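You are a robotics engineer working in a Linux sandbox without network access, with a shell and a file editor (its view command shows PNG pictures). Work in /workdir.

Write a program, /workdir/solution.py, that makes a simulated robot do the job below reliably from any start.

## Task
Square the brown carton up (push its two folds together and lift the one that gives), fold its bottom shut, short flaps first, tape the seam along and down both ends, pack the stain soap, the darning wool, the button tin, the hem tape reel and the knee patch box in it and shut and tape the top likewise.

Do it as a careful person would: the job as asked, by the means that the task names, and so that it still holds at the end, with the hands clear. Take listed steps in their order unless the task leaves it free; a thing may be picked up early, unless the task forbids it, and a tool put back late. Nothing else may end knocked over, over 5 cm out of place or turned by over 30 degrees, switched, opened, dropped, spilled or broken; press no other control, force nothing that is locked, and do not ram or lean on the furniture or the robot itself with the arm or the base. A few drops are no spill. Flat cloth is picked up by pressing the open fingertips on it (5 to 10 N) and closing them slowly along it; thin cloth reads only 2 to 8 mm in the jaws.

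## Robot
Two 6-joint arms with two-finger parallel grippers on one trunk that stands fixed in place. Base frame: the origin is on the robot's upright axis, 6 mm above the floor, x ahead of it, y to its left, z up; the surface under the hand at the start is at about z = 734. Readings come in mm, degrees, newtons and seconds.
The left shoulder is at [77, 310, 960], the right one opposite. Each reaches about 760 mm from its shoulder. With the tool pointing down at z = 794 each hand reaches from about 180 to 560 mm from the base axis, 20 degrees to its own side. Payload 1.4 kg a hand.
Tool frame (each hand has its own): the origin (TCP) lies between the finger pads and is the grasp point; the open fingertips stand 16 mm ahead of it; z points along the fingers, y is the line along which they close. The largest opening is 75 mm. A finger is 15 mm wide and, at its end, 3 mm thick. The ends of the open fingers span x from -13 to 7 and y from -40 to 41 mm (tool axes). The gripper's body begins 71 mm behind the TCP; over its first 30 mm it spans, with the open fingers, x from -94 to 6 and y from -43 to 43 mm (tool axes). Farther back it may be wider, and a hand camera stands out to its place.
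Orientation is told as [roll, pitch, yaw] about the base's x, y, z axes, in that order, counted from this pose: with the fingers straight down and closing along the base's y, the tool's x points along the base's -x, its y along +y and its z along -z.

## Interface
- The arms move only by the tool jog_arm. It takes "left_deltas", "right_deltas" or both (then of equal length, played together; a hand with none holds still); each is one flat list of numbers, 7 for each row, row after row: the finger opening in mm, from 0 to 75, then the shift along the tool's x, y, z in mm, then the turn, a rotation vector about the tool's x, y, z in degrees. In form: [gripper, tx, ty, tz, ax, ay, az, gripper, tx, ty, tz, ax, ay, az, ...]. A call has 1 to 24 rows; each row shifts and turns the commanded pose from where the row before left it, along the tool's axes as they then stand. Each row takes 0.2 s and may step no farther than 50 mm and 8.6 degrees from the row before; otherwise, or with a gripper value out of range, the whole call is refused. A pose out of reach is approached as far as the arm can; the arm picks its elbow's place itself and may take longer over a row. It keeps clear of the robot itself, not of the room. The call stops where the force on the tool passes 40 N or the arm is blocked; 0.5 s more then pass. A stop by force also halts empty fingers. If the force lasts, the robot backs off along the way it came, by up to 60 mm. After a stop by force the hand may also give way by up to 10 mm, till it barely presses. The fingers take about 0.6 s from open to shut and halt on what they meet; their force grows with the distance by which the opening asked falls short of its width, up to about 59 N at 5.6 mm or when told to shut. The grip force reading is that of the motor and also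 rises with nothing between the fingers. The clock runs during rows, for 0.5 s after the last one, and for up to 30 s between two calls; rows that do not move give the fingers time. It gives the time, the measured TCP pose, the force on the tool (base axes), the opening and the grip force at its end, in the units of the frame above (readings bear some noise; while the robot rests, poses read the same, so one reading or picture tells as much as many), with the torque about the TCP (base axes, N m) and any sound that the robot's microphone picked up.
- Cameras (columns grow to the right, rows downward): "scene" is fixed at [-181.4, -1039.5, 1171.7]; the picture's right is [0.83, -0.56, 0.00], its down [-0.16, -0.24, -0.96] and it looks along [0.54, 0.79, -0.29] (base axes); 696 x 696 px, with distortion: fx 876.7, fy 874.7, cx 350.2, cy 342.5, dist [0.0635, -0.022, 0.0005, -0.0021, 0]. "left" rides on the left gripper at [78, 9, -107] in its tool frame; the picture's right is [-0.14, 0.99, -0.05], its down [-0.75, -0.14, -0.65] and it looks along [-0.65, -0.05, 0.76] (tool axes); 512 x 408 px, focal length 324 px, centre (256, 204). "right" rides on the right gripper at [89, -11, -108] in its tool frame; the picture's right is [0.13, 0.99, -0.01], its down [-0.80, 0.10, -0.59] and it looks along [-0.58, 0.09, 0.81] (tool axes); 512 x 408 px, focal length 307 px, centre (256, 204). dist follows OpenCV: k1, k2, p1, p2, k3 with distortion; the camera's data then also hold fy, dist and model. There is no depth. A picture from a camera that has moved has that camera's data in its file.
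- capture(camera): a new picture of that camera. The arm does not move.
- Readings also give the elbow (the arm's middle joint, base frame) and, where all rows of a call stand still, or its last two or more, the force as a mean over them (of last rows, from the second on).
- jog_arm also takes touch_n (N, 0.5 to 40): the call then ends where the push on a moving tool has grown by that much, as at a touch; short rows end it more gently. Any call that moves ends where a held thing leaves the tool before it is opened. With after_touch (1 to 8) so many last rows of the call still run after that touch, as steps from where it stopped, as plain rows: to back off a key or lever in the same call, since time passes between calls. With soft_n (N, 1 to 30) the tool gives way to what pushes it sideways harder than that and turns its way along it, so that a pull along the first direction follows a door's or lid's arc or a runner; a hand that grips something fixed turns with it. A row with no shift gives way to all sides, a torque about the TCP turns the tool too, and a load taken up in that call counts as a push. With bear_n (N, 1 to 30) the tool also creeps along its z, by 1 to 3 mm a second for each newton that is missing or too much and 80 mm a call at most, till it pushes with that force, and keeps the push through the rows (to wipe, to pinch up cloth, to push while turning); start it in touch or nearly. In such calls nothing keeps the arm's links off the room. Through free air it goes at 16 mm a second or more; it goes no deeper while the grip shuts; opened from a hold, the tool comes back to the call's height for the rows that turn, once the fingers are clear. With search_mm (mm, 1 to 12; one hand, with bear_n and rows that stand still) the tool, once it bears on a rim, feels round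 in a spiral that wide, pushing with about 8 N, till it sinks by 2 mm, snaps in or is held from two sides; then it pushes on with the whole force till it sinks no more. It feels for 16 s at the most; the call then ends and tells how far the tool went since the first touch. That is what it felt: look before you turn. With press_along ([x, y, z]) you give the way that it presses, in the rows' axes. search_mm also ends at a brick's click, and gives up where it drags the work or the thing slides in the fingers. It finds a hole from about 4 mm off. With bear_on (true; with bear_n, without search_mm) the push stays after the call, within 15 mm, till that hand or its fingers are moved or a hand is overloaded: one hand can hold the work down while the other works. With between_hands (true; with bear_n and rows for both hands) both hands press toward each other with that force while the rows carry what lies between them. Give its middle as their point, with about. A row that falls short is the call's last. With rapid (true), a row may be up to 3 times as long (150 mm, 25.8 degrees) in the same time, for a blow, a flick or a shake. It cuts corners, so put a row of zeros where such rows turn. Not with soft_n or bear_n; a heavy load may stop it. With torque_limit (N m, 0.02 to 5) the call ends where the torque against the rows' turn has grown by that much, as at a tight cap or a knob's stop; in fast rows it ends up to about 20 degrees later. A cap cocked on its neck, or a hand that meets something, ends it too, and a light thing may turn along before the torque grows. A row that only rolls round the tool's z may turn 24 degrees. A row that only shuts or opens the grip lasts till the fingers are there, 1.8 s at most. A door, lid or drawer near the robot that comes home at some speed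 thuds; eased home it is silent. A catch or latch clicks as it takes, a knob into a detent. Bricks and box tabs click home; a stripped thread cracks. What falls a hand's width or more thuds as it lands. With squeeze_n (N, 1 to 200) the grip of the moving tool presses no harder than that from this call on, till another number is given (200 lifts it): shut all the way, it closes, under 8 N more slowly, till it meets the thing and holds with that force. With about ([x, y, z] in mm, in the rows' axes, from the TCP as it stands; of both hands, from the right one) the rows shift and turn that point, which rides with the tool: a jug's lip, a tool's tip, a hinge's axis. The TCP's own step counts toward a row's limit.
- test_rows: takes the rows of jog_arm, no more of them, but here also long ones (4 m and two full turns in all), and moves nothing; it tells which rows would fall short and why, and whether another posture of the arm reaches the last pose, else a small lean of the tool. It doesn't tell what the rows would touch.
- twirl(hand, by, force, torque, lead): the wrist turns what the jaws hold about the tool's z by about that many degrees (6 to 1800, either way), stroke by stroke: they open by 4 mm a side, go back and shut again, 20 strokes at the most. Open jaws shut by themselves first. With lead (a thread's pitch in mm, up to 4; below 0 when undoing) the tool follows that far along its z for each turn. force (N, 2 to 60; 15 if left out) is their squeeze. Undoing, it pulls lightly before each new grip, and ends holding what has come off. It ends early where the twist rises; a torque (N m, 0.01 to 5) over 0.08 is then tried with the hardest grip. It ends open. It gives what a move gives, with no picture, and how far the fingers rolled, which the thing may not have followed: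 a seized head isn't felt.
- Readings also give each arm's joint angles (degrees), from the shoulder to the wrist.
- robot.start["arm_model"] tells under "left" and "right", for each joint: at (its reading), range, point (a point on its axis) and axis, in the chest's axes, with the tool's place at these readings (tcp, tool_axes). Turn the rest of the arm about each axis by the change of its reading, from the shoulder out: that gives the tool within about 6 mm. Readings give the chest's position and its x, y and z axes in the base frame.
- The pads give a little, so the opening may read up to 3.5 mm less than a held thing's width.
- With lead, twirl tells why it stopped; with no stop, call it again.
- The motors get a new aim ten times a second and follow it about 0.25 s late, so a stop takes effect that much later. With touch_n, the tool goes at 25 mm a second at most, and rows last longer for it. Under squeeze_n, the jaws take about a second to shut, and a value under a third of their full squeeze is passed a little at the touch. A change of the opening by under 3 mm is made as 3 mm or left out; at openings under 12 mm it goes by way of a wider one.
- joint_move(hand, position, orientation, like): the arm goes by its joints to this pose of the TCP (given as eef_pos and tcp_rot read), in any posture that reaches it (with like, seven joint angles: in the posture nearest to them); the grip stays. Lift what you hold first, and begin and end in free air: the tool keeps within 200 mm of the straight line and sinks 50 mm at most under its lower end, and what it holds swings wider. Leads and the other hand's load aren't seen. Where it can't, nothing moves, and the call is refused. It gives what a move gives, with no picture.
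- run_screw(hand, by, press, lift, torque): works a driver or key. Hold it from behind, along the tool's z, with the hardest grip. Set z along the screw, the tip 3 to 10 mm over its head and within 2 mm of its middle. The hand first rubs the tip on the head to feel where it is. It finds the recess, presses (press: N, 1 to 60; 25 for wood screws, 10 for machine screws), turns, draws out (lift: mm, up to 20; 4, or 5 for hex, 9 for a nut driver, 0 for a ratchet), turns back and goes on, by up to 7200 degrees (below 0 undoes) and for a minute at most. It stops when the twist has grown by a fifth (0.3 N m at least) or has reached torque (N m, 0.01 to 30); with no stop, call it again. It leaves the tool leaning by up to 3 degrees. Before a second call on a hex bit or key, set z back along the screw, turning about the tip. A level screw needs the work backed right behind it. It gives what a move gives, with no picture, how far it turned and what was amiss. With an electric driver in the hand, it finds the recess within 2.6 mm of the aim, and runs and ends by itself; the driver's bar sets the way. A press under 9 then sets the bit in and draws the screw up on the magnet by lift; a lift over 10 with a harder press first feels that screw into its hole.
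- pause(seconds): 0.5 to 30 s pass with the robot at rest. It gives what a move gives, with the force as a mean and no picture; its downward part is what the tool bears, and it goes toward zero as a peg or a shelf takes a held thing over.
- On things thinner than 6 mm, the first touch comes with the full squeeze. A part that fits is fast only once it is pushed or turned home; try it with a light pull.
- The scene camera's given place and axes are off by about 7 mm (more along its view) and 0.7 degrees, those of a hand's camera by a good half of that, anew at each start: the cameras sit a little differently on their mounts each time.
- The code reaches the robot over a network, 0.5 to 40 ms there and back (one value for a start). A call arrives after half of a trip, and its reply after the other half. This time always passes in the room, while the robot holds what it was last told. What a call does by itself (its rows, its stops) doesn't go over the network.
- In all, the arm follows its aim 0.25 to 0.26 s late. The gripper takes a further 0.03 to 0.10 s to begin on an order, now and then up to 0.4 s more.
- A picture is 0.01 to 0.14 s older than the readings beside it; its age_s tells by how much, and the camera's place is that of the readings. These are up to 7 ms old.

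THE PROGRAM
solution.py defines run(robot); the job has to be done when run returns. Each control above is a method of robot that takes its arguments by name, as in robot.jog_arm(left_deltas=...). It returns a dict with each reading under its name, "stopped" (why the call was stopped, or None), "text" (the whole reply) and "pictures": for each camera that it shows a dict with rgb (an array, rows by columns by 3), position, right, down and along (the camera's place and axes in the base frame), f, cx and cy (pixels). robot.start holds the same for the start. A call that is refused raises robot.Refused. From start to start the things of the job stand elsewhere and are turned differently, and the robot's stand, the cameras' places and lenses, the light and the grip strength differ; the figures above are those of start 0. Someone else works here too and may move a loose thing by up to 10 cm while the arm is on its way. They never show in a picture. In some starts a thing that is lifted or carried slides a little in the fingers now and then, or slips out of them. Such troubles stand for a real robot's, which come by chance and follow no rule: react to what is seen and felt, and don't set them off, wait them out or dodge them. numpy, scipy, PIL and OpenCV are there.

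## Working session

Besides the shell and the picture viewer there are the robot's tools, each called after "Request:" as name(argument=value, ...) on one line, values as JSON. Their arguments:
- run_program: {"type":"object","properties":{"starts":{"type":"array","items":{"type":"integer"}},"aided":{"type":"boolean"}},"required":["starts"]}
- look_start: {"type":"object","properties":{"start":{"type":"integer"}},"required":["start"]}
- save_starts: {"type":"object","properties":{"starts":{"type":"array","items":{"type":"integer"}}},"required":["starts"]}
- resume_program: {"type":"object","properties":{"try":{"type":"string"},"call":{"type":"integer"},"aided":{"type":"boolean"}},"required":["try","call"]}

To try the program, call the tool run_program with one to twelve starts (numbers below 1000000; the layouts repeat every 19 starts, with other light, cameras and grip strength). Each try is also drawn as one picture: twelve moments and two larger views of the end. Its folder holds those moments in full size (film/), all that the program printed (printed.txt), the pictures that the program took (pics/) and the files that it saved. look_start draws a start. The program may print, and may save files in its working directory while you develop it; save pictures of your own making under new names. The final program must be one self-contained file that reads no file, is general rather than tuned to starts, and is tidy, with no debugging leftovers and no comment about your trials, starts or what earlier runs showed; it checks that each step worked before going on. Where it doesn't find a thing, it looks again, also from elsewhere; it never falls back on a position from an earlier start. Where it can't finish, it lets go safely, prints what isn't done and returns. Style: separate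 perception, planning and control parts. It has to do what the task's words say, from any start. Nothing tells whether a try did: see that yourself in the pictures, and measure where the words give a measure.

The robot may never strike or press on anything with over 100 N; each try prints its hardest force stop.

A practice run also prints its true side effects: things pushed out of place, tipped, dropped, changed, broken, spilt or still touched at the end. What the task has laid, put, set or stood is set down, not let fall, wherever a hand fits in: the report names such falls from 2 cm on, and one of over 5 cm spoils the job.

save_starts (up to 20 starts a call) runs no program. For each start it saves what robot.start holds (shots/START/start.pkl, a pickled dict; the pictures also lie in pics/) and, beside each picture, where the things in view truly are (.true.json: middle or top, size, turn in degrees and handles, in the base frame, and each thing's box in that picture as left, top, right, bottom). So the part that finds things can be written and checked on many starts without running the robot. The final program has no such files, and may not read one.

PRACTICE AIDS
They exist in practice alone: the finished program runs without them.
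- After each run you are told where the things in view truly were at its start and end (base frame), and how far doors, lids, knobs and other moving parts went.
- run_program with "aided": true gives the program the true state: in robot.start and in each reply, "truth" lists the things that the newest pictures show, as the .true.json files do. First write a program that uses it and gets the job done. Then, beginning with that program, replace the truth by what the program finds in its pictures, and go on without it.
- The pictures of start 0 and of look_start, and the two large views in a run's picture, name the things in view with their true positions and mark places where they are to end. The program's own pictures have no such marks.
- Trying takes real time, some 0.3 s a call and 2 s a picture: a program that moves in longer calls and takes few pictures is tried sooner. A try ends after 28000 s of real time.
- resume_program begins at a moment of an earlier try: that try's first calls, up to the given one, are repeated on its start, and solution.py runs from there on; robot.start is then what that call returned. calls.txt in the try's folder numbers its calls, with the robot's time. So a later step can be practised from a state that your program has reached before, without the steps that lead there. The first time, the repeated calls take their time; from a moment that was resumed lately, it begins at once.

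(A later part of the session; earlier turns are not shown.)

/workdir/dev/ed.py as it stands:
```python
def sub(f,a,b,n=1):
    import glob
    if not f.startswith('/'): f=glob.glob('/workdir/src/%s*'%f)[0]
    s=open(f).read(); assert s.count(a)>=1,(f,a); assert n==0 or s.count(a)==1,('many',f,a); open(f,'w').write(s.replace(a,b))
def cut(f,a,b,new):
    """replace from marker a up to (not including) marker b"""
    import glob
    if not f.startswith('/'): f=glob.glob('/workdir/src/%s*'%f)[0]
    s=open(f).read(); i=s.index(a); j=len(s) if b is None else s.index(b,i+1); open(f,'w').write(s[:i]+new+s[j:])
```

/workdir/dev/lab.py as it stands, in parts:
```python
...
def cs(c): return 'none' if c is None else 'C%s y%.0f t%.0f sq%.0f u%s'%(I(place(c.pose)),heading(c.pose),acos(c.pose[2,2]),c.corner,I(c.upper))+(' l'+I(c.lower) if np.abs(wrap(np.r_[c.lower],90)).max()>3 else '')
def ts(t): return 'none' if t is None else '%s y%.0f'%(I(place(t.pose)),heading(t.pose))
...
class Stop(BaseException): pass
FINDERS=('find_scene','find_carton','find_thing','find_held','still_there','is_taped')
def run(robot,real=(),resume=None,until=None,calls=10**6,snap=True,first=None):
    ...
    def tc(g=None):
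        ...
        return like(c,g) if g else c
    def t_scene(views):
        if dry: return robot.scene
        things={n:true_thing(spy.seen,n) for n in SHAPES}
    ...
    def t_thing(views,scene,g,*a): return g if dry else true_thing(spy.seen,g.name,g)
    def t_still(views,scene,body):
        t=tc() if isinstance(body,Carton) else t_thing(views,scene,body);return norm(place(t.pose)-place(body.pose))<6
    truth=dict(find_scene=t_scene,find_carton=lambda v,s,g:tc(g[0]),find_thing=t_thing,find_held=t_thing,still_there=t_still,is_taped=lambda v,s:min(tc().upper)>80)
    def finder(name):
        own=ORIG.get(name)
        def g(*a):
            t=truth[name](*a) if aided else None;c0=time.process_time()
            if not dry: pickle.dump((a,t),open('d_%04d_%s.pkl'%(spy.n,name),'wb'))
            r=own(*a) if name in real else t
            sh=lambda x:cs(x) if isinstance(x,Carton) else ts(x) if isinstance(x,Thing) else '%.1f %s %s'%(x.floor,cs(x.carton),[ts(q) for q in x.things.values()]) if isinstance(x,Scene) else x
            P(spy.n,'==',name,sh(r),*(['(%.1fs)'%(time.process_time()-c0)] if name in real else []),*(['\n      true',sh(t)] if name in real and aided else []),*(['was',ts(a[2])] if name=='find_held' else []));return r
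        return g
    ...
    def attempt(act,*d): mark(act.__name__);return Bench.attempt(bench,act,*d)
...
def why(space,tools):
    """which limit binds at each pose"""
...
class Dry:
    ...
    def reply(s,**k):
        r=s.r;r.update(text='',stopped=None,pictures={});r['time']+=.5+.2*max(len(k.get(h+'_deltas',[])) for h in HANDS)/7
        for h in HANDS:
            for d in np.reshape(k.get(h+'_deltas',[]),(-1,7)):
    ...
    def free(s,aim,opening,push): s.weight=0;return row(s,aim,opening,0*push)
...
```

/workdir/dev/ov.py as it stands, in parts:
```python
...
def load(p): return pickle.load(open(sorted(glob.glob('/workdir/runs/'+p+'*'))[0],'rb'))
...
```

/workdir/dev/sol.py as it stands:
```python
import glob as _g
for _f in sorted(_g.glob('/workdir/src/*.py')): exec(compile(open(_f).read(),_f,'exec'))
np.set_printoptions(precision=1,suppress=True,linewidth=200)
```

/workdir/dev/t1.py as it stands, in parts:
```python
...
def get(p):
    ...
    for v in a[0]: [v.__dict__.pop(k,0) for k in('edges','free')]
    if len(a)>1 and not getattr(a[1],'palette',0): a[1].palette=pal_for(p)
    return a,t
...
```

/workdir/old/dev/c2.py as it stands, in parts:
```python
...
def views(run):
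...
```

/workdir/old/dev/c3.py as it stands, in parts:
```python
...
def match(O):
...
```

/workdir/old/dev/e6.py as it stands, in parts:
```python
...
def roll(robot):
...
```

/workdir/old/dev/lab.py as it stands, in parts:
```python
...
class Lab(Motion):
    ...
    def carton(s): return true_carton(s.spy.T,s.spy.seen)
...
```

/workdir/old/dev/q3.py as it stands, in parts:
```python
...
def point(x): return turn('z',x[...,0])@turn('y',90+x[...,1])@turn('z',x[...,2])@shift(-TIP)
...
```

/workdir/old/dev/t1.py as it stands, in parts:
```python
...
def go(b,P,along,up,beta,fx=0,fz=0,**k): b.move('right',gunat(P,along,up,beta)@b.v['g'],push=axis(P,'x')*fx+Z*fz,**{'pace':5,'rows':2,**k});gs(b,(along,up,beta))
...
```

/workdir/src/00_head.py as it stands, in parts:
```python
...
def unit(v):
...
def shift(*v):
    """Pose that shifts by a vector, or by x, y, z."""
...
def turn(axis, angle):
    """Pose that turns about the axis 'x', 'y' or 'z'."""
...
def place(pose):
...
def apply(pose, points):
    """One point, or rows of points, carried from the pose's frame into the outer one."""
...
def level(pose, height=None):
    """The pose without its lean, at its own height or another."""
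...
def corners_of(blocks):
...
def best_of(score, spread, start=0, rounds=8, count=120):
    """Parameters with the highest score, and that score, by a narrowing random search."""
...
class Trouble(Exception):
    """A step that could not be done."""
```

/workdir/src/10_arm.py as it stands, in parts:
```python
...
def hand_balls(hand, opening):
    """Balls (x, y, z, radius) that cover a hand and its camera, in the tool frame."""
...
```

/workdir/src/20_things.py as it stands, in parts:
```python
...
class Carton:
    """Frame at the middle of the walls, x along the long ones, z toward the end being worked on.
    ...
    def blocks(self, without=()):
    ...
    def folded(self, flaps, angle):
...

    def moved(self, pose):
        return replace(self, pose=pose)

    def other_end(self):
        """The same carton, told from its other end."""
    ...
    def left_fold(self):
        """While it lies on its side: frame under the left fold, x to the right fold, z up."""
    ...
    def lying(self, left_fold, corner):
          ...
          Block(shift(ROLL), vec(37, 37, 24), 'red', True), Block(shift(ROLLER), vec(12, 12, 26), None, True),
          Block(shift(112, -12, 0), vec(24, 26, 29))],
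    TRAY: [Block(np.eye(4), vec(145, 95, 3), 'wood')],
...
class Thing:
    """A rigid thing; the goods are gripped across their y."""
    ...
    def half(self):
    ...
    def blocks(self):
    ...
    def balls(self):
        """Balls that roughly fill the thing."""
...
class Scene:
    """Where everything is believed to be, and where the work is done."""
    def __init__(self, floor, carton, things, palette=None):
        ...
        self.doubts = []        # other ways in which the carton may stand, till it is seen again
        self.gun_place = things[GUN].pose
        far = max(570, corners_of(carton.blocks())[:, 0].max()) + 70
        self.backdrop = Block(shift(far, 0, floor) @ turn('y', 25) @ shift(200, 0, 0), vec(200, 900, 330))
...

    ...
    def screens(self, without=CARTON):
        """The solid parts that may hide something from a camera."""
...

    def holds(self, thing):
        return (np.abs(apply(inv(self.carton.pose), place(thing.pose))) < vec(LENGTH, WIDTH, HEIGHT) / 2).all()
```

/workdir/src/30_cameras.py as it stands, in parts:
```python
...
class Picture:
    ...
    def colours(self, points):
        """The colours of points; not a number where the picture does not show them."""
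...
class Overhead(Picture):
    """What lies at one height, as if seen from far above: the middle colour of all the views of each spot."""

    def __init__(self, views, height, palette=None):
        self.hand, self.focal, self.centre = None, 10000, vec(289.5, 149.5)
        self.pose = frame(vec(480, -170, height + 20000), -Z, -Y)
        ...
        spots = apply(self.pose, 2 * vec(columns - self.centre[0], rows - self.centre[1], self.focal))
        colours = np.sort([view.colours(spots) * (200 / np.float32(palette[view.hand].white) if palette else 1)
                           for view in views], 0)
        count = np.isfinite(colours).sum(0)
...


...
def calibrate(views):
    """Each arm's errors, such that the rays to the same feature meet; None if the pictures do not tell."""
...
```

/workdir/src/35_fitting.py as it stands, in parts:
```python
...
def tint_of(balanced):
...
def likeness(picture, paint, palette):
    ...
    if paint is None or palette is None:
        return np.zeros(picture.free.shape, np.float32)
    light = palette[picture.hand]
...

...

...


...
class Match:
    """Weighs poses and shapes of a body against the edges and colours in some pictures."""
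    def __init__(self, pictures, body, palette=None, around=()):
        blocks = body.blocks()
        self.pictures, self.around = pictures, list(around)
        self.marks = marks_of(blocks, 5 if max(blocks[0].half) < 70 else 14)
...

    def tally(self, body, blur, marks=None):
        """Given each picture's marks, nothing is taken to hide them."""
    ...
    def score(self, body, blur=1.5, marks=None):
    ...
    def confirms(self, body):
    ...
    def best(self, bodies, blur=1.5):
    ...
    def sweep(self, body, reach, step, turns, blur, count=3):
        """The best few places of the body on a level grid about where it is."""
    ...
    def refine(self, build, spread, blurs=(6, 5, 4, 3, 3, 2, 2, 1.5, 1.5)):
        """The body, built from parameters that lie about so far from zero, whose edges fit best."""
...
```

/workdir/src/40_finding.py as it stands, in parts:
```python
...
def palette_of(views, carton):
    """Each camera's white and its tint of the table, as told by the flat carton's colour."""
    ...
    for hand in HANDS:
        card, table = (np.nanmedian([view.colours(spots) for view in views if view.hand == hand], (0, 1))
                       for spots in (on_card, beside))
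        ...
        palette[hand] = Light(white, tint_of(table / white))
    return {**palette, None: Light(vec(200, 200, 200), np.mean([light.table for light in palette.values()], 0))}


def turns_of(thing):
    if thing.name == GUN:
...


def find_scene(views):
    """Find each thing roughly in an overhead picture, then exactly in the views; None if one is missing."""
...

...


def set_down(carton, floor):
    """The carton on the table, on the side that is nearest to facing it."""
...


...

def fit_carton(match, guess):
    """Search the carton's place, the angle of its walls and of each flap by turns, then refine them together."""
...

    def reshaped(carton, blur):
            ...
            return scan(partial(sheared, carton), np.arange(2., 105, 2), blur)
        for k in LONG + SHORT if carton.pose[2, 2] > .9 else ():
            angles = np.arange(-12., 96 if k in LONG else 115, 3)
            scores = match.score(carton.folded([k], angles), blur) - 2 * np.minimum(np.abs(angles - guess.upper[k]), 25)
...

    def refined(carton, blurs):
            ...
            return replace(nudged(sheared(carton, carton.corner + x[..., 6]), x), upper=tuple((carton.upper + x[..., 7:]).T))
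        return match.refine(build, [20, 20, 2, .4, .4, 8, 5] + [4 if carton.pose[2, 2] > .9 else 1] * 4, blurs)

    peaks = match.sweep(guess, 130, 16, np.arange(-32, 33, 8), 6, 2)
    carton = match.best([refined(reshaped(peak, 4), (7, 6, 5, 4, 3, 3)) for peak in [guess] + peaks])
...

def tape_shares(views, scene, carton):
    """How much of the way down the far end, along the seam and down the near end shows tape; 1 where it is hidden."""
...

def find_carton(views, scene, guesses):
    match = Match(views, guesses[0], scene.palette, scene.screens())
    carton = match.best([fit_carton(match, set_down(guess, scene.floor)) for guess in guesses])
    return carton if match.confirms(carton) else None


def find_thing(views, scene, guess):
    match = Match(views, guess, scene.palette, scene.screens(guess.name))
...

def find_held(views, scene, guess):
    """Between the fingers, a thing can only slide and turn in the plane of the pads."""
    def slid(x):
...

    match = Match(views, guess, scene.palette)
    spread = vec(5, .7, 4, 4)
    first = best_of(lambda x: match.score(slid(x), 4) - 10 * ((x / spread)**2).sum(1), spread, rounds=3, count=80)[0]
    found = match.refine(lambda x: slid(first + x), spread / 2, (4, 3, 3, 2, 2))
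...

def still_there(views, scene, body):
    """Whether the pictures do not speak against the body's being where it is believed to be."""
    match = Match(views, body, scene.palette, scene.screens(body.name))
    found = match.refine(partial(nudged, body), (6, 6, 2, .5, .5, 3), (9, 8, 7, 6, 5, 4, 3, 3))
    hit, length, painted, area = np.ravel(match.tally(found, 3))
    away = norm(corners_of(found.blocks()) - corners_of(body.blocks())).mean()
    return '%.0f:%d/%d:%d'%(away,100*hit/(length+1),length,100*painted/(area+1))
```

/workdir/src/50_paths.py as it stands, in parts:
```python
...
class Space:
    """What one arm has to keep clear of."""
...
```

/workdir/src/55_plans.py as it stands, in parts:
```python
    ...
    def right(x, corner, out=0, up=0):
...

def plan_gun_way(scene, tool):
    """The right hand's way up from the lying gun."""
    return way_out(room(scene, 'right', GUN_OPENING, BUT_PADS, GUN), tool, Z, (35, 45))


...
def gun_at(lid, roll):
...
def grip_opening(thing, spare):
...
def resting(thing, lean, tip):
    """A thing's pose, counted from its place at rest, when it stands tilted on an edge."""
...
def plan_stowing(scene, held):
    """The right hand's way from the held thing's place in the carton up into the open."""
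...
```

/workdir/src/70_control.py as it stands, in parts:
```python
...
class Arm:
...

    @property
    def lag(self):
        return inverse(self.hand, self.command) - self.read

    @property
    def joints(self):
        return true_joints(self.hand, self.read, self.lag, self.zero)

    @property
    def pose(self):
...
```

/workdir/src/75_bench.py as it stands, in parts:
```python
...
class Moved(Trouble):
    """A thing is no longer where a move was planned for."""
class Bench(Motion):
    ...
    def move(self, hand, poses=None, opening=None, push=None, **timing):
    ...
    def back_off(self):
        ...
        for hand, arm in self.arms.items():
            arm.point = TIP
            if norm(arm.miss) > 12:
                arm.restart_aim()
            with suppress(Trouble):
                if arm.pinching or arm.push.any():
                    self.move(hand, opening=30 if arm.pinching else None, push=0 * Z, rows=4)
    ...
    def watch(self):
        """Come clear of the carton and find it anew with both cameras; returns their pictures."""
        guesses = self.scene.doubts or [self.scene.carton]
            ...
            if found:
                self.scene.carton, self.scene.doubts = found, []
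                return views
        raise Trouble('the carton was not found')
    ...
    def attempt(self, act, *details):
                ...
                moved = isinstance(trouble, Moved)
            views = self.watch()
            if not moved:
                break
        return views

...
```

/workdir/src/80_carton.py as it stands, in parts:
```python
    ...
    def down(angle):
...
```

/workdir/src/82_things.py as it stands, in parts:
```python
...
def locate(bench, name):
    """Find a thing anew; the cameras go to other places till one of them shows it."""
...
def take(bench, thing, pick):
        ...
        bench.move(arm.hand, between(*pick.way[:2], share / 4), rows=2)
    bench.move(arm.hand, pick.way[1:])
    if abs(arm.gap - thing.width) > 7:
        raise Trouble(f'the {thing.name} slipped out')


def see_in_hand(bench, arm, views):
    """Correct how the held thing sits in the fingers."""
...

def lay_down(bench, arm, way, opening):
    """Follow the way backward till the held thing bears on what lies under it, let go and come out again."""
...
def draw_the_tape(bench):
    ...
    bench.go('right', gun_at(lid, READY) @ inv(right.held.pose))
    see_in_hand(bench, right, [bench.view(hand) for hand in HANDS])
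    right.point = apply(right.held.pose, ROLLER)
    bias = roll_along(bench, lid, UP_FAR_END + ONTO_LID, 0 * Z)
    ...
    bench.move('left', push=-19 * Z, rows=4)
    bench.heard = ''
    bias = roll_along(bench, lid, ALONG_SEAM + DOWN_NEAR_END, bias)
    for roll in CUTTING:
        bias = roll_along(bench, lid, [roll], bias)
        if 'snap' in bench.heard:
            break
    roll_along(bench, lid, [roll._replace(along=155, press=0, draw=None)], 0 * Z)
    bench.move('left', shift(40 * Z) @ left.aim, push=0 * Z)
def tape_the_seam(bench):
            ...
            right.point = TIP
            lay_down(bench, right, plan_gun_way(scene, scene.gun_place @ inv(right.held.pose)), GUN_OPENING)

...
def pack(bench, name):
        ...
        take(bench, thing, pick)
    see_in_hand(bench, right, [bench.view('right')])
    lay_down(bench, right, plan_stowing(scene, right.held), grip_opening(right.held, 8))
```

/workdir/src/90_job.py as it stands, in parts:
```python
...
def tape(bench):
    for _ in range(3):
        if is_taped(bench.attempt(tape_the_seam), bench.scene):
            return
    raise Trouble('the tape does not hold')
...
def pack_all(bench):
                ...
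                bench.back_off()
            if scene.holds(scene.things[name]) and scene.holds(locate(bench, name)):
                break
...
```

View /workdir/view/a.png

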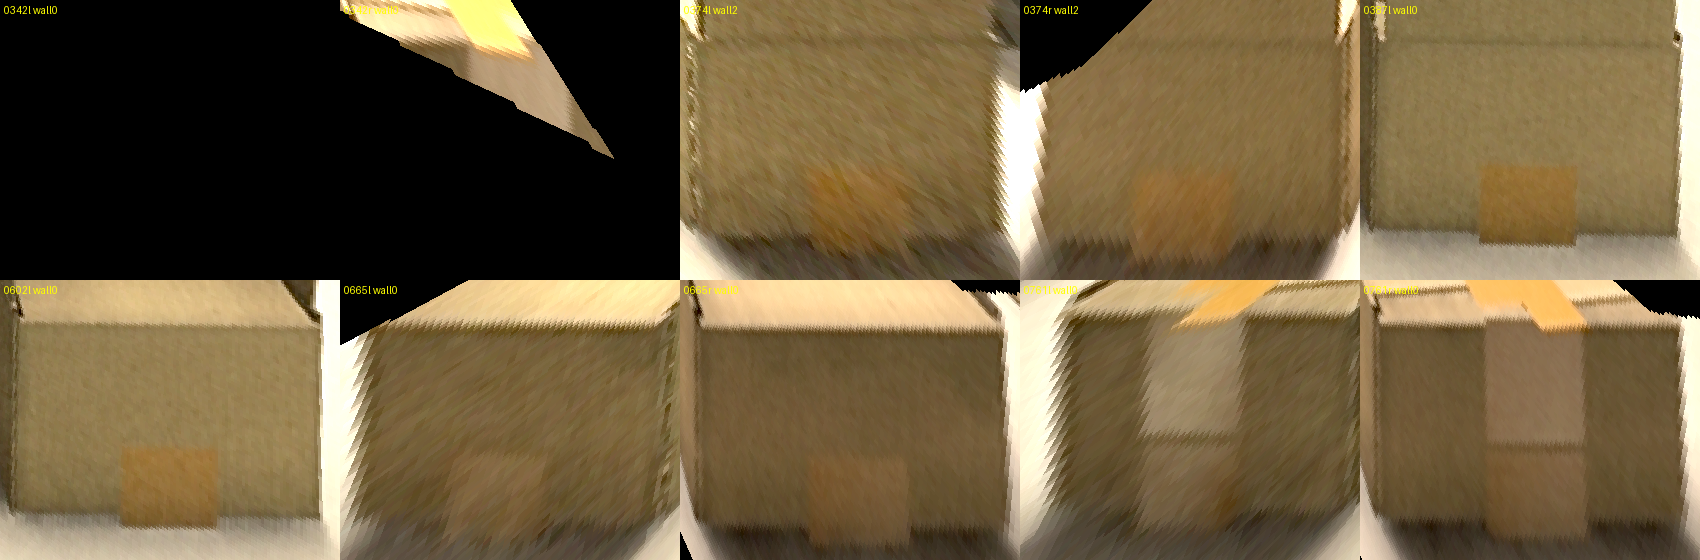

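```bash
cd /workdir && cat > dev/x5.py <<'E'
from ed import *
cut('40','def tape_shares','def find_carton','')
sub('40','def fit_carton(match, guess):','''def shows_tape(view, light, carton):
    """Whether the seam is of a deeper orange than the flaps beside it, nearly all the way."""
    on, off = (tint_of(view.colours(apply(carton.lid, vec(np.arange(-100, 101, 10)[:, None], np.r_[ys, -ys], 0)))
                       / light.white).mean(1) @ (1, .3) for ys in (np.arange(6, 13), np.arange(45, 59, 2)))
    return (on > off + 12).sum() > 4 + 3 * (on <= off + 12).sum()


def fit_carton(match, guess):''')
sub('40','''        for k in LONG + SHORT if carton.pose[2, 2] > .9 else ():
''','''        if carton.pose[2, 2] < .9 or guess.shut and any(shows_tape(view, match.palette[view.hand], carton)
                                                        for view in match.pictures):
            return carton
        for k in LONG + SHORT:
''')
sub('35','self.pictures, self.around = pictures, list(around)','self.pictures, self.palette, self.around = pictures, palette, list(around)')
sub('20','''    def moved(self, pose):
        return replace(self, pose=pose)

    def other_end''','''    @property
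    def shut(self):
        """Only tape keeps the long flaps this far down."""
        return min(self.upper[k] for k in LONG) > 78

    def moved(self, pose):
        return replace(self, pose=pose)

    def other_end''')
sub('40','''    match = Match(views, guess, scene.palette)
    spread = vec(5, .7, 4, 4)
    first = best_of(lambda x: match.score(slid(x), 4) - 10 * ((x / spread)**2).sum(1), spread, rounds=3, count=80)[0]''','''    match, spread = Match(views, guess), vec(6, 1.5, 5, 5)
    first = best_of(lambda x: match.score(slid(x), 3) - 8 * ((x / spread)**2).sum(1), spread, rounds=4, count=200)[0]''')
cut('40',"    return '%.0f:",None,'''    return away < 9 and hit > .6 * length - 50
''')
sub('40','''    hit, length, painted, area = np.ravel(match.tally(found, 3))''','''    hit, length = np.ravel(match.tally(found, 3))[:2]''')
E
dev/py dev/x5.py; dev/py dev/t1.py '05[79]*/d_*find_held' | cut -c3- | paste - - ; dev/py dev/t1.py '0*[15]/d_*find_scene' 053_start7/d_0342_find 059_start7/d_0761_find| cut -c1-330; sed -n 1,160p src/70_control.py; sed -n 176,190p src/70_control.py
```

```text
7:7/390 0.1s soap[0 1 -4]y0 77%/491 c0	7:7/415 0.1s wool[2 1 -6]y1 25%/542 c0 REJ
7:7/440 0.1s tin[5 3 -6] 92%/368 c0	7:7/441 0.1s tin[3 2 -5] 84%/374 c0
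7:7/442 0.1s tin[4 2 -5] 86%/371 c0	7:7/443 0.1s tin[3 2 -5] 80%/372 c0
7:7/451 0.1s tin[3 0 -4] 37%/366 c0 REJ	7:7/457 0.1s tin[2 3 -2] 42%/375 c0 REJ
7:7/481 0.1s reel[2 3 -6] 91%/293 c0	7:7/489 0.1s reel[5 -6 3] 28%/328 c0 REJ
7:7/534 0.1s box[2 1 -7]y-0 86%/446 c0	9:7/399 0.1s soap[1 1 -4]y-1 67%/507 c0
9:7/446 0.1s wool[2 1 -8]y-0 81%/535 c0	9:7/471 0.1s tin[3 2 -6] 88%/357 c0
9:7/514 0.1s reel[-1 1 -6] 88%/324 c0	9:7/561 0.1s box[0 1 -7]y-0 90%/438 c0
9:7/711 0.5s gun[-3 -3 3]y-1 66%/852 c0	
049:1/060 13.9s [2 -3 -5] y-1 86%/8232 c0; tray[7 -3 -6]y-0 83%/8092 c0; gun[-7 14 1]y0 37%/3757 c10 REJ; soap[6 -3 -7]y-0 84%/4134 c89; wool[8 -4 -9]y-1 78%/4558 c80; tin[6 -2 -4] 80%/2285 c89; reel[8 -4 -6] 83%/3276 c41; box[8 -3 -5]y-1 80%/3585 c79
050:5/060 13.8s [-9 1 -7] y-0 87%/9349 c0; tray[-8 -1 -8]y0 89%/8043 c0; gun[-10 3 -8]y1 68%/5325 c90; soap[-8 -2 -6]y1 81%/3276 c85; wool[-7 -2 -7]y-0 77%/5190 c59; tin[-8 -1 -5] 77%/2129 c64; reel[-8 -1 -8] 76%/2843 c42; box[-8 -1 -11]y-1 82%/3962 c48
053:7/342 0.3s [4 0 -4] y1 sq88+1 u[90 90 90 90][0 18 0 -20] 74%/1212 c98
059:7/761 0.4s [1 1 -6] y0 sq92+0 u[90 90 90 90][0 -3 0 -21] 68%/2081 c99
# ============================================================== control: arms

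def told_pose(picture):
    return frame(picture['position'], picture['along'], picture['right'])


class Arm:
    """One soft arm: its calibration, where it is meant to be and what was last commanded."""

    def __init__(self, hand, reading):
        self.hand = hand
        self.zero = np.zeros(6)
        self.opening = 75.0
        self.push = np.zeros(3)         # force that the tool is to exert at its working point
        self.point = TIP
        self.held = None                # the thing that it carries, in the tool frame
        self.weight = 0.0
        self.pinching = False
        self.note(reading)
        self.restart(self.read_pose)
        self.told_mount = self.mount = inv(self.read_pose) @ told_pose(reading['pictures'][hand])

    def note(self, reading):
        side = 1 if self.hand == 'right' else -1
        q = reading[f'{self.hand}_joint angles']
        self.read = vec(side * q[0], q[1], q[3] - 90, q[4], side * (90 - q[5]), side * q[6])
        roll, pitch, yaw = reading[f'{self.hand}_tcp_rot']
        self.read_pose = (shift(reading[f'{self.hand}_eef_pos']) @ turn('z', yaw) @ turn('y', pitch)
                          @ turn('x', roll) @ turn('y', 180))
        self.gap = reading[f'{self.hand}_opening']
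        self.told = dict(position=place(self.read_pose).tolist(), orientation=[roll, pitch, yaw], like=list(q))

    @property
    def lag(self):
        return inverse(self.hand, self.command) - self.read

    @property
    def joints(self):
        return true_joints(self.hand, self.read, self.lag, self.zero)

    @property
    def pose(self):
        return forward(self.hand, self.joints)

    @property
    def force(self):
        """Force exerted at the working point, from the joints' lag."""
        poses = chain(self.hand, self.read)
        per_newton = levers(poses, apply(poses[6], self.point)) / (STIFFNESS * FRICTION)[:, None]
        return np.linalg.lstsq(per_newton, (self.lag - self.slack) / FRICTION, rcond=None)[0]

    @property
    def tip(self):
        return apply(self.pose, self.point)

    @property
    def miss(self):
        """What the working point lacks of its aim."""
        return apply(self.aim, self.point) - self.tip

    def spring(self, way):
        """The force that moves the working point this way against the arm's softness."""
        lever = levers(chain(self.hand, self.joints), self.tip)
        return np.linalg.solve(lever.T @ (lever * np.radians(1000) / STIFFNESS[:, None]), way)

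    def balls(self, opening):
        own = hand_balls(self.hand, opening)
        return own if self.held is None else np.r_[own, self.held.balls()]

    def correct(self, errors):
        self.zero, self.mount = self.zero + errors[:6], remount(self.mount, errors)
        self.aim = forward(self.hand, inverse(self.hand, self.aim) + errors[:6])

    def row(self, aim, opening, push):
        """The row that brings the tool to aim, leading it by friction, load and the wanted push."""
        q = inverse(self.hand, aim)
        self.slack = np.clip(self.slack + 3 * (q - inverse(self.hand, self.aim)), -FRICTION, FRICTION)
        poses = chain(self.hand, q)
        torque = levers(poses, apply(aim, self.point)) @ push
        if self.held is not None:
            torque += levers(poses, place(aim @ self.held.pose)) @ Z * self.weight
        lead = self.slack + torque / STIFFNESS
        motors = 2 * q - true_joints(self.hand, q, lead, self.zero) + lead
        command = forward(self.hand, np.clip(motors, LOWEST + .5, HIGHEST - .5))
        step = inv(self.command) @ command
        step = between(np.eye(4), step, 1 / max(1, norm(place(step)) / 49, norm(rotvec_of(step)) / 8.4))
        self.aim, self.opening, self.push, self.command = aim, opening, push, self.command @ step
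        return [float(x) for x in (opening, *place(step), *rotvec_of(step))]

    def restart_aim(self):
        """Take the place where the tool is for its aim."""
        self.aim, self.push = self.pose, at_most(self.force, 10)

    def restart(self, command):
        self.command, self.slack, self.push = command, np.zeros(6), np.zeros(3)
        self.aim = self.pose


Move = namedtuple('Move', 'poses opening push', defaults=(None, None, None))


class Motion:
    """Plays tool paths on the robot."""

    def __init__(self, robot):
        self.robot = robot
        self.arms = {hand: Arm(hand, robot.start) for hand in HANDS}
        self.heard = ''
        for hand in HANDS:
            self.restart(hand)

    def restart(self, hand):
        """Rows count from a command that cannot be read, so set it to the pose in which the arm stands."""
        arm = self.arms[hand]
        command = arm.read_pose
        with suppress(self.robot.Refused):
            self.note(self.robot.joint_move(hand=hand, **arm.told))
        arm.restart(command)

    def note(self, reply):
        self.heard += reply['text'].partition('heard')[2]
        for arm in self.arms.values():
            arm.note(reply)

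    def wait(self, seconds):
        self.note(self.robot.pause(seconds=seconds))

    def play(self, moves, pace=10, rows=1, rest=0, **options):
        """Lead each hand through its Move's poses, pace mm a row, in at least so many rows a stretch."""
        tracks = {}
        stretches = max(1 if m.poses is None else len(np.reshape(m.poses, (-1, 4, 4))) for m in moves.values())
        for hand, move in moves.items():
            arm = self.arms[hand]
            now = (arm.aim, arm.opening, arm.push)
            tracks[hand] = [np.concatenate([[old], np.broadcast_to(old if new is None else new, (stretches, *np.shape(old)))])
                            for old, new in zip(now, move)]
        steps = []
        for k in range(stretches):
            changes = [inv(poses[k]) @ poses[k + 1] for poses, _, _ in tracks.values()]
            count = int(np.ceil(max(rows, *(max(norm(place(c)) / pace, norm(rotvec_of(c)) / min(pace / 3, 5.5))
                                            for c in changes))))
            for s in np.arange(1, count + 1) / count:
                steps.append({hand: (between(poses[k], poses[k + 1], s), (1 - s) * gaps[k] + s * gaps[k + 1],
                                     (1 - s) * pushes[k] + s * pushes[k + 1])
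                              for hand, (poses, gaps, pushes) in tracks.items()})
        for hand in moves:
            if joint_room(inverse(hand, np.array([step[hand][0] for step in steps]))).min() < -2:
                raise Trouble(f'the {hand} arm cannot reach')
        steps += steps[-1:] * rest
        for first in range(0, len(steps), 24):
            reply = self.robot.jog_arm(**options, **{
                f'{hand}_deltas': [x for step in steps[first:first + 24] for x in self.arms[hand].row(*step[hand])]
                for hand in moves})
            self.note(reply)
            if reply['stopped'] or 'out of reach' in reply['text']:
                for hand in moves:
                    self.restart(hand)
                raise Trouble(f"a move was cut short ({reply['stopped'] or 'out of reach'})")

    def other_arm(self, hand):
        way = []
        for a, b in zip(corners, corners[1:]):
            fine = forward(hand, np.linspace(a, b, 11))
            changes = inv(fine[:-1]) @ fine[1:]
            count = int(10.5 * max(norm(place(changes)).max(), 6 * norm(rotvec_of(changes)).max()) / pace) + 4
            speed = np.minimum(np.minimum(np.arange(count), np.arange(count)[::-1]) + 1, 4)
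            way += [a + s * (b - a) for s in np.cumsum(speed) / speed.sum()]
        self.play({hand: Move(forward(hand, np.array(way)), opening)}, pace=40, rest=1)
```

```bash
cd /workdir && cat > dev/x5.py <<'E'
from ed import *
cut('40','def find_scene','def set_down','''def find_flat(views, body, heights, reach, turns):
    """Find a flat body by its edges: roughly as seen from overhead at some heights, then exactly in the views."""
    match, top, found = Match(views, body), corners_of(body.blocks())[:, 2].max(), []
    for height in heights:
        overhead = Match([Overhead(views, height)], body)
        for peak in overhead.sweep(body.moved(shift(0, 0, height - top) @ body.pose), reach, 10, turns, 3):
            found.append(overhead.refine(partial(nudged, peak), (10, 10, .1, .1, .1, 5), (3, 2, 2)))
    body = match.refine(partial(nudged, match.best(found, 3)), (20, 20, 10, .5, .5, 8))
    return body if match.confirms(body) else None


def best_views(views, middle, count):
    """The views that show the most of the table about a point."""
    spots = middle + list(product(range(-140, 141, 35), range(-100, 101, 25), [0]))
    return sorted(views, key=lambda view: -np.isfinite(view.colours(spots)).sum()
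                  * unit(place(view.pose) - middle)[2])[:count]


def find_scene(views):
    """The flat carton, the tray to its left with the goods on it, and the gun to its right; None if one is missing."""
    flat = Carton(np.eye(4)).lying(shift(470, 25, 0) @ turn('z', -90), 2)
    carton = find_flat(views, flat, TABLE_AT_MOST - vec(12, 21, 30), (150, 250), np.arange(-44, 45, 4))
    if not carton:
        return None
    floor, fold = carton.pose[2, 3] - flat.pose[2, 3], carton.left_fold[1, 3]
    tray = find_flat(views, Thing(TRAY, shift(460, fold + 160, 0)), [floor + 6], 130, np.arange(-90, 90, 4))
    if not tray:
        return None
    scene = Scene(floor, carton, {TRAY: tray}, palette_of(views, carton))
    for guess in [Thing(GUN, shift(460, fold - 520, 0))] + [Thing(name, tray.pose) for name in GOODS]:
        guess = scene.resting(guess)
        scene.things[guess.name] = find_thing(best_views(views, place(guess.pose), 5), scene, guess, 160)
        if not scene.things[guess.name]:
            return None
    return scene


''')
cut('40','def turns_of','def find_flat','')
cut('40','def find_thing','def find_held','''def find_thing(views, scene, guess, reach=125):
    match, guess = Match(views, guess, scene.palette, scene.screens(guess.name)), scene.resting(guess)
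    if guess.name == GUN:
        peaks = match.sweep(guess, reach, 10, np.arange(-48, 49, 6), 4)
    else:
        peaks = match.sweep(guess, reach, 8, [0] if guess.round else np.arange(-90, 90, 12), 4)
    thing = match.best([match.refine(partial(nudged, scene.resting(peak)), (10, 10, 1.5, .4, .4, 8))
                        for peak in [guess] + peaks])
    return thing if match.confirms(thing) else None


''')
sub('40',"    return {**palette, None: Light(vec(200, 200, 200), np.mean([light.table for light in palette.values()], 0))}","    return palette")
sub('30',"height, palette=None):\n        self.hand, self.focal, self.centre = None, 10000,","height):\n        self.focal, self.centre = 10000,")
sub('30','''view.colours(spots) * (200 / np.float32(palette[view.hand].white) if palette else 1)
                           for view''','view.colours(spots) for view')
sub('20','''    @property
    def width(self):''','''    @property
    def round(self):
        return SHAPES[self.name][0].drum

    @property
    def width(self):''')
sub('20',"        self.gun_place = things[GUN].pose\n","")
sub('20','''    def holds(''','''    def resting(self, thing):
        """The thing level on the table, or on the tray or the carton's bottom if it is over them."""
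        def within(body, half):
            return (np.abs(apply(inv(level(body.pose)), place(thing.pose)))[:2] < half[:2]).all()

        tray = self.things[TRAY]
        rise = 2 * max(tray.half[2] * within(tray, tray.half), BOARD * within(self.carton, vec(LENGTH, WIDTH) / 2))
        return thing.moved(level(thing.pose, self.floor + rise + thing.half[2]))

    def holds(''')
sub('70','''    @property
    def tip(self):''','''    @property
    def emptied(self):
        """Whether the fingers have shut where the held thing was."""
        return self.held is not None and self.gap < self.held.width - 8

    @property
    def tip(self):''')
sub('70','''or 'out of reach'})")
''','''or 'out of reach'})")
            if any(arm.emptied for arm in self.arms.values()):
                raise Trouble('a thing slipped out of the fingers')
''')
sub('75','''            arm.point = TIP
''','''            arm.point = TIP
            if arm.emptied:
                self.scene.things[arm.held.name] = self.scene.resting(arm.held.moved(arm.pose @ arm.held.pose))
                arm.held, arm.weight = None, 0
''')
sub('75','''both cameras; returns their pictures."""''','''both cameras."""''')
sub('75','''found, []
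                return views''','''found, []
                return''')
sub('75','''            views = self.watch()
            if not moved:
                break
        return views''','''            self.watch()
            if not moved:
                break''')
sub('82','''    bench.move(arm.hand, pick.way[1:])
    if abs(arm.gap - thing.width) > 7:
        raise Trouble(f'the {thing.name} slipped out')
''','''    bench.move(arm.hand, pick.way[1:])
''')
sub('82',"    see_in_hand(bench, right, [bench.view(hand) for hand in HANDS])\n","")
sub('82',"    bench.heard = ''\n","")
sub('82',"scene.gun_place @","scene.things[GUN].pose @")
cut('82','def see_in_hand','def lay_down','')
sub('82','''    see_in_hand(bench, right, [bench.view('right')])
    lay_down(bench, right, plan_stowing(scene, right.held), grip_opening(right.held, 8))
''','''    seen = find_held([bench.view('right')], right.held.moved(right.pose @ right.held.pose))
    if seen:
        right.held = seen.moved(inv(right.pose) @ seen.pose)
    way = plan_stowing(scene, right.held)
    bench.go('right', way[-1])
    if not still_there([bench.view('right')], scene, scene.carton, right.held.moved(right.pose @ right.held.pose).blocks()):
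        bench.watch()
        raise Moved('the carton has moved')
    lay_down(bench, right, way, grip_opening(right.held, 8))
    if not still_there([bench.view('right')], scene, scene.things[name]):
        locate(bench, name)
''')
sub('40','def find_held(views, scene, guess)','def find_held(views, guess)')
sub('40','def still_there(views, scene, body):','def still_there(views, scene, body, carried=()):')
sub('40','scene.palette, scene.screens(body.name))','scene.palette, [*scene.screens(body.name), *carried])')
sub('90','''        if is_taped(bench.attempt(tape_the_seam), bench.scene):
''','''        bench.heard = ''
        bench.attempt(tape_the_seam)
        if bench.scene.carton.shut and 'snap' in bench.heard:
''')
sub('90',"scene.holds(scene.things[name]) and scene.holds(locate(bench, name))","scene.holds(scene.things[name])")
L='/workdir/dev/lab.py'
sub(L,",'still_there','is_taped')",",'still_there')")
sub(L,"find_held=t_thing,still_there=t_still,is_taped=lambda v,s:min(tc().upper)>80)","find_held=lambda v,g:t_thing(v,0,g),still_there=t_still)")
sub(L,"def t_still(views,scene,body):","def t_still(views,scene,body,*a):")
sub(L,"ts(a[2])]","ts(a[1])]")
sub(L,"if not dry: pickle.dump((a,t),","for v in a[0]: v.__dict__.pop('edges',0)\n            if not dry: pickle.dump((a,t),")
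sub('/workdir/dev/t1.py',"if len(a)>1 and not","if len(a)>2 and not")
E
dev/py dev/x5.py
cat > dev/x5.py <<'E'
from ed import *
sub('40','''        if carton.pose[2, 2] < .9 or guess.shut and any(shows_tape(view, match.palette[view.hand], carton)
                                                        for view in match.pictures):
            return carton
        for k in LONG + SHORT:
''','''        for k in LONG + SHORT if carton.pose[2, 2] > .9 and not guess.shut else ():
''')
sub('40','''    carton = match.best([fit_carton(match, set_down(guess, scene.floor)) for guess in guesses])
    return carton if match.confirms(carton) else None''','''    fits = [fit_carton(match, set_down(guess, scene.floor)) for guess in guesses]
    taped = [fit for fit in fits if fit.shut and any(shows_tape(view, scene.palette[view.hand], fit) for view in views)]
    carton = match.best(list(filter(match.confirms, taped)) or fits)
    return carton if match.confirms(carton) else None''')
sub('40',"[4 if carton.pose[2, 2] > .9 else 1] * 4","[4 if free_flaps else .5] * 4")
sub('40',"if carton.pose[2, 2] > .9 and not guess.shut else ()","if free_flaps else ()")
sub('40',"    peaks = match.sweep(guess, 130","    free_flaps = guess.pose[2, 2] > .9 and not guess.shut\n    peaks = match.sweep(guess, 130")
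sub('40',"return (on > off + 12).sum() >","return carton.pose[2, 2] > .9 and (on > off + 12).sum() >")
E
dev/py dev/x5.py; grep -n "gun_place\|\.drum" src/*.py
(dev/py dev/t1.py '*/d_*find_scene' > /tmp/o1 2>&1 & dev/py dev/t1.py 053_start7/d_0342_find 059_start7/d_0761_find 059_start7/d_0374 '05[45]*/d_*find_carton' > /tmp/o2 2>&1; dev/py dev/lab.py 7 >> /tmp/o2 2>&1; wait); sed -E 's/[a-z]+\[[-0-9 ]+\](y-?[01])? //g' /tmp/o1; cat /tmp/o2; df -h /workdir | tail -1; free -g | head -2
```

```text
src/20_things.py:112:        return SHAPES[self.name][0].drum
src/35_fitting.py:73:        kind, own = marks_on(tuple(block.half), block.drum, spacing)
src/55_plans.py:434:        spun = x[..., 2] if SHAPES[thing.name][0].drum else 180 * np.round(x[..., 2] / 180)
049:0/062 13.2s [-4 12 -5] y1 88%/9572 c0; 88%/7079 c0; gun[0 14 -5]y2 78%/3501 c89; 86%/1229 c97; 79%/1272 c20; 67%/953 c64; 86%/686 c41; 72%/911 c66
049:1/060 13.2s [2 -3 -5] y-1 86%/8232 c0; 83%/8092 c0; 76%/3388 c77; 84%/1646 c81; wool[8 -4 -7]y-2 78%/1318 c79; 77%/874 c88; 87%/1042 c39; 79%/1231 c85
049:2/062 13.1s [-9 -1 0] y0 89%/9112 c0; 85%/7923 c0; 75%/3738 c80; 84%/1441 c73; 70%/1447 c32; 79%/1112 c76; 84%/823 c43; 79%/1317 c75
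050:3/059 13.4s [-18 -7 1] y-1 84%/8362 c0; 89%/7677 c0; 80%/2328 c70; 80%/1327 c99; 79%/1550 c62; 86%/1106 c79; 84%/949 c42; 71%/1472 c60
050:4/060 12.9s [-8 9 1] y1 90%/9782 c0; 91%/6360 c0; gun[-4 8 0]y2 80%/3926 c99; 81%/1530 c33; 83%/1436 c53; 72%/892 c31; 92%/796 c42; 75%/1232 c63
050:5/060 12.9s [-9 1 -7] y-0 87%/9349 c0; 89%/8043 c0; gun[-10 3 -9]y2 71%/3701 c92; 80%/1548 c92; 78%/1765 c46; 74%/833 c61; 84%/965 c42; 81%/1062 c51
050:7/060 12.3s [0 1 -3] y0 91%/9583 c0; 91%/8026 c0; 76%/3523 c97; 83%/1449 c77; 77%/1500 c63; 75%/841 c27; 89%/1061 c42; 79%/1033 c59
053:7/342 0.3s [4 0 -4] y1 sq88+0 u[90 90 90 90][0 0 0 0] 62%/1085 c99
059:7/761 0.3s [1 1 -6] y0 sq92-0 u[90 90 90 90][0 0 0 0] 63%/2050 c99
059:7/374 0.6s [1 0 -5] y0 sq88+1 u[90 90 90 90][0 0 0 0] 85%/1889 c99
054:7/364 0.6s [2 0 -3] y13 sq88+0 u[90 90 90 90][0 0 0 0] 77%/1598 c99
054:7/385 0.6s [1 0 -2] y24 sq88+1 u[90 90 90 90][0 0 0 0] 80%/1758 c99
054:7/407 0.5s [1 0 -2] y20 sq88+0 u[90 90 90 90][0 0 0 0] 82%/1839 c99
054:7/429 0.5s [2 1 -2] y24 sq88+1 u[90 90 90 90][0 0 0 0] 73%/1755 c99
055:7/363 0.6s [60 -20 7] y-94 sq88+9 u[90 90 90 90][0 0 0 0] 26%/1742 c85 REJ
055:7/384 0.5s [-70 15 -4] y-169 sq88+4 u[90 90 90 90][0 0 0 0] 70%/1805 c97
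055:7/405 0.5s [117 -3 14] y-93 sq88+4 u[90 90 90 90][0 0 0 0] 13%/1430 c55 REJ
7 END 482 sim 936 real 17 cpu 16 17s ['k the goods, fold the top shut, tape the top (the tape does not hold).']
/dev/vda        252G  2.4G   79G   3% /
               total        used        free      shared  buff/cache   available
Mem:               3           0           3           0           0           3
```

```bash
cd /workdir && cat > dev/x5.py <<'E'
from ed import *
sub('55',"SHAPES[thing.name][0].drum","thing.round")
sub('/workdir/dev/lab.py',"r.update(text='',","r.update(text='taken heard snap',")
sub('30',"np.sort([view.colours(spots) for view in views], 0)\n        count = np.isfinite(colours).sum(0)\n        self.rgb = np.nan_to_num(np.take_along_axis(colours, count[None] // 2, 0)[0])",
"np.sort([np.uint8(np.nan_to_num(view.colours(spots).clip(0, 254), nan=255)) for view in views], 0)\n        count = (colours < 255).sum(0)\n        self.rgb = np.take_along_axis(colours, count[None] // 2, 0)[0]")
sub('35',"return np.zeros(picture.free.shape, np.float32)","return np.zeros(picture.free.shape, np.int8)")
E
dev/py dev/x5.py; cat > dev/x4.py <<'E'
from t1 import *
import resource
a,t=get('050_start4/d_0060_find_scene');print(resource.getrusage(0).ru_maxrss//1024);calibrate(a[0]);print(resource.getrusage(0).ru_maxrss//1024,time.process_time());print(bool(find_scene(*a)),resource.getrusage(0).ru_maxrss//1024,time.process_time())
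E
dev/py dev/x4.py; dev/dryall; dev/use "real='all',calls=950"
```

```text
100
174 4.253943837
True 253 18.395193355
0 END 316 sim 593  26s ['the right arm has no clear way.', 'ods, fold the top shut, tape the top (the right arm has no clear way).']
1 END 320 sim 607  25s ['the right arm has no clear way.', 'ods, fold the top shut, tape the top (the right arm has no clear way).']
2 END 321 sim 610  24s ['the right arm has no clear way.', 'ods, fold the top shut, tape the top (the right arm has no clear way).']
3 END 716 sim 1428  28s ['OK']
4 END 772 sim 1519  37s ['OK']
5 END 317 sim 602  24s ['the right arm has no clear way.', 'ods, fold the top shut, tape the top (the right arm has no clear way).']
6 END 317 sim 602  23s ['the right arm has no clear way.', 'ods, fold the top shut, tape the top (the right arm has no clear way).']
7 END 316 sim 587  25s ['the right arm has no clear way.', 'ods, fold the top shut, tape the top (the right arm has no clear way).']
8 END 320 sim 597  25s ['the right arm has no clear way.', 'ods, fold the top shut, tape the top (the right arm has no clear way).']
9 END 321 sim 620  24s ['the right arm has no clear way.', 'ods, fold the top shut, tape the top (the right arm has no clear way).']
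10 END 318 sim 596  26s ['the right arm has no clear way.', 'ods, fold the top shut, tape the top (the right arm has no clear way).']
11 END 318 sim 613  24s ['the right arm has no clear way.', 'ods, fold the top shut, tape the top (the right arm has no clear way).']
12 END 745 sim 1469  32s ['OK']
13 END 320 sim 604  25s ['the right arm has no clear way.', 'ods, fold the top shut, tape the top (the right arm has no clear way).']
14 END 320 sim 615  27s ['the right arm has no clear way.', 'ods, fold the top shut, tape the top (the right arm has no clear way).']
15 END 321 sim 608  24s ['the right arm has no clear way.', 'ods, fold the top shut, tape the top (the right arm has no clear way).']
16 END 324 sim 610  23s ['the right arm has no clear way.', 'ods, fold the top shut, tape the top (the right arm has no clear way).']
17 END 327 sim 634  24s ['the right arm has no clear way.', 'ods, fold the top shut, tape the top (the right arm has no clear way).']
18 END 320 sim 618  25s ['the right arm has no clear way.', 'ods, fold the top shut, tape the top (the right arm has no clear way).']
```

```bash
cd /workdir && grep -B4 -m1 '^!!' view/dry/7.txt | cut -c1-150; cat > dev/x4.py <<'E'
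from lab import *
f=sorted(glob.glob('/workdir/view/dry/7_*.pkl'),key=os.path.getmtime)[-1];S=pickle.load(open(f,'rb'));c=S.carton.folded(range(4),90);print(f,cs(c))
held=Thing(GUN,inv(GUN_GRIP));sp=Space('right',np.r_[hand_balls('right',19),held.balls()],S.floor,c.blocks()+S.blocks(GUN))
for r in [DOWN_NEAR_END[-1],CUTTING[0],CUTTING[-1],Roll(155,-46,41,0),Roll(155,-54,18,0),Roll(140,-40,41,0),Roll(145,-30,40,0),Roll(145,10,45,0),Roll(130,50,45,0),Roll(110,60,45,0)]:
    print(r[:3],end=' ');why(sp,gun_at(c.lid,r)@GUN_GRIP)
E
dev/py dev/x4.py
```

```text
309 roll_alo:64 R[325 -172 884] q[-11 -54 65 41 64 80]
310 roll_alo:64 R[325 -172 880] q[-10 -46 60 43 63 81]
311 roll_alo:64 R[295 -170 880] q[-12 -54 61 53 64 78]
312 draw_the:105 L[494 -128 966] q[-41 41 -27 28 -14 12]
!! Setback: the right arm has no clear way.
/workdir/view/dry/7_254.pkl C[450 -182 874] y175 t0 sq90 u[90 90 90 90]
(125.5, -42, 47) r [208 -157 1039] q [-11 -54 65 41 64 80] room 20 floor 124 block -6 (#4 card ball [-143 -7 96 14]) all -6
(125.5, -46, 41) r [225 -159 1047] q [-10 -46 60 43 63 81] room 25 floor 120 block -12 (#13 card ball [-159 17 68 14]) all -12
(125.5, -54, 18) r [298 -165 1065] q [-8 -16 38 56 61 84] room 27 floor 112 block -15 (#4 card ball [-126 -7 86 14]) all -15
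(155, -46, 41) r [195 -156 1047] q [-12 -54 61 53 64 78] room 24 floor 120 block 4 (#4 card ball [-143 17 96 14]) all 4
(155, -54, 18) r [268 -162 1065] q [-8 -23 42 59 61 83] room 27 floor 112 block -15 (#4 card ball [-159 17 68 14]) all -15
(140, -40, 41) r [210 -157 1053] q [-11 -50 59 49 64 80] room 24 floor 126 block -3 (#13 card ball [-159 17 68 14]) all -3
(145, -30, 40) r [208 -157 1064] q [-11 -49 56 52 64 80] room 24 floor 136 block 7 (#15 card ball [-143 17 96 14]) all 7
(145, 10, 45) r [194 -156 1095] q [-12 -54 51 58 65 78] room 23 floor 176 block 16 (#3 None ball 6) all 16
(130, 50, 45) r [209 -157 1135] q [-11 -47 41 61 64 80] room 24 floor 216 block 17 (#3 None ball 6) all 17
(110, 60, 45) r [229 -159 1145] q [-10 -43 38 57 63 82] room 25 floor 226 block 19 (#3 None ball 6) all 19
```

```bash
cd /workdir && cat > dev/x5.py <<'E'
from ed import *
sub('20',"Block(shift(112, -12, 0), vec(24, 26, 29))","Block(shift(118, -32, 0), vec(20, 14, 29))")
sub('82',"[roll._replace(along=155, press=0, draw=None)]","[roll._replace(along=142, press=0, draw=None), CLEAR]")
sub('55',"\n\n\ndef plan_gun_way","\nCLEAR = Roll(145, 10, 42, 0)\n\n\ndef plan_gun_way")
E
dev/py dev/x5.py; dev/py dev/x4.py | cut -c1-20,60-200; dev/dryall | cut -c1-100 | paste - - -
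```

```text
/workdir/view/dry/7_90 90 90 90]
(125.5, -42, 47) r [room 20 floor 124 block -2 (#4 card ball [-161 -15 69 14]) all -2
(125.5, -46, 41) r [room 25 floor 120 block -4 (#4 card ball [-161 -15 69 14]) all -4
(125.5, -54, 18) r [oom 27 floor 112 block -14 (#4 card ball [-145 -15 97 14]) all -14
(155, -46, 41) r [19om 24 floor 120 block 16 (#3 None ball 6) all 16
(155, -54, 18) r [26m 27 floor 112 block 13 (#13 card ball [-118 25 53 14]) all 13
(140, -40, 41) r [21om 24 floor 126 block 10 (#4 card ball [-145 -15 97 14]) all 10
(145, -30, 40) r [20om 24 floor 136 block 15 (#4 card ball [-145 -15 97 14]) all 15
(145, 10, 45) r [194m 23 floor 176 block 16 (#3 None ball 6) all 16
(130, 50, 45) r [209m 24 floor 216 block 17 (#3 None ball 6) all 17
(110, 60, 45) r [229m 25 floor 226 block 19 (#3 None ball 6) all 19
0 END 316 sim 594  23s ['the right arm has no clear way.', 'ods, fold the top shut, tape the top (th	1 END 320 sim 607  25s ['the right arm has no clear way.', 'ods, fold the top shut, tape the top (th	2 END 321 sim 610  22s ['the right arm has no clear way.', 'ods, fold the top shut, tape the top (th
3 END 721 sim 1441  26s ['OK']	4 END 323 sim 615  24s ['the right arm has no clear way.', 'ods, fold the top shut, tape the top (th	5 END 317 sim 603  24s ['the right arm has no clear way.', 'ods, fold the top shut, tape the top (th
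6 END 317 sim 602  23s ['the right arm has no clear way.', 'ods, fold the top shut, tape the top (th	7 END 316 sim 587  23s ['the right arm has no clear way.', 'ods, fold the top shut, tape the top (th	8 END 320 sim 598  23s ['the right arm has no clear way.', 'ods, fold the top shut, tape the top (th
9 END 321 sim 621  24s ['the right arm has no clear way.', 'ods, fold the top shut, tape the top (th	10 END 318 sim 596  23s ['the right arm has no clear way.', 'ods, fold the top shut, tape the top (t	11 END 318 sim 615  24s ['the right arm has no clear way.', 'ods, fold the top shut, tape the top (t
12 END 318 sim 597  23s ['the right arm has no clear way.', 'ods, fold the top shut, tape the top (t	13 END 320 sim 605  24s ['the right arm has no clear way.', 'ods, fold the top shut, tape the top (t	14 END 320 sim 615  23s ['the right arm has no clear way.', 'ods, fold the top shut, tape the top (t
15 END 321 sim 609  22s ['the right arm has no clear way.', 'ods, fold the top shut, tape the top (t	16 END 324 sim 611  23s ['the right arm has no clear way.', 'ods, fold the top shut, tape the top (t	17 END 327 sim 635  24s ['the right arm has no clear way.', 'ods, fold the top shut, tape the top (t
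18 END 320 sim 618  24s ['the right arm has no clear way.', 'ods, fold the top shut, tape the top (t		
```

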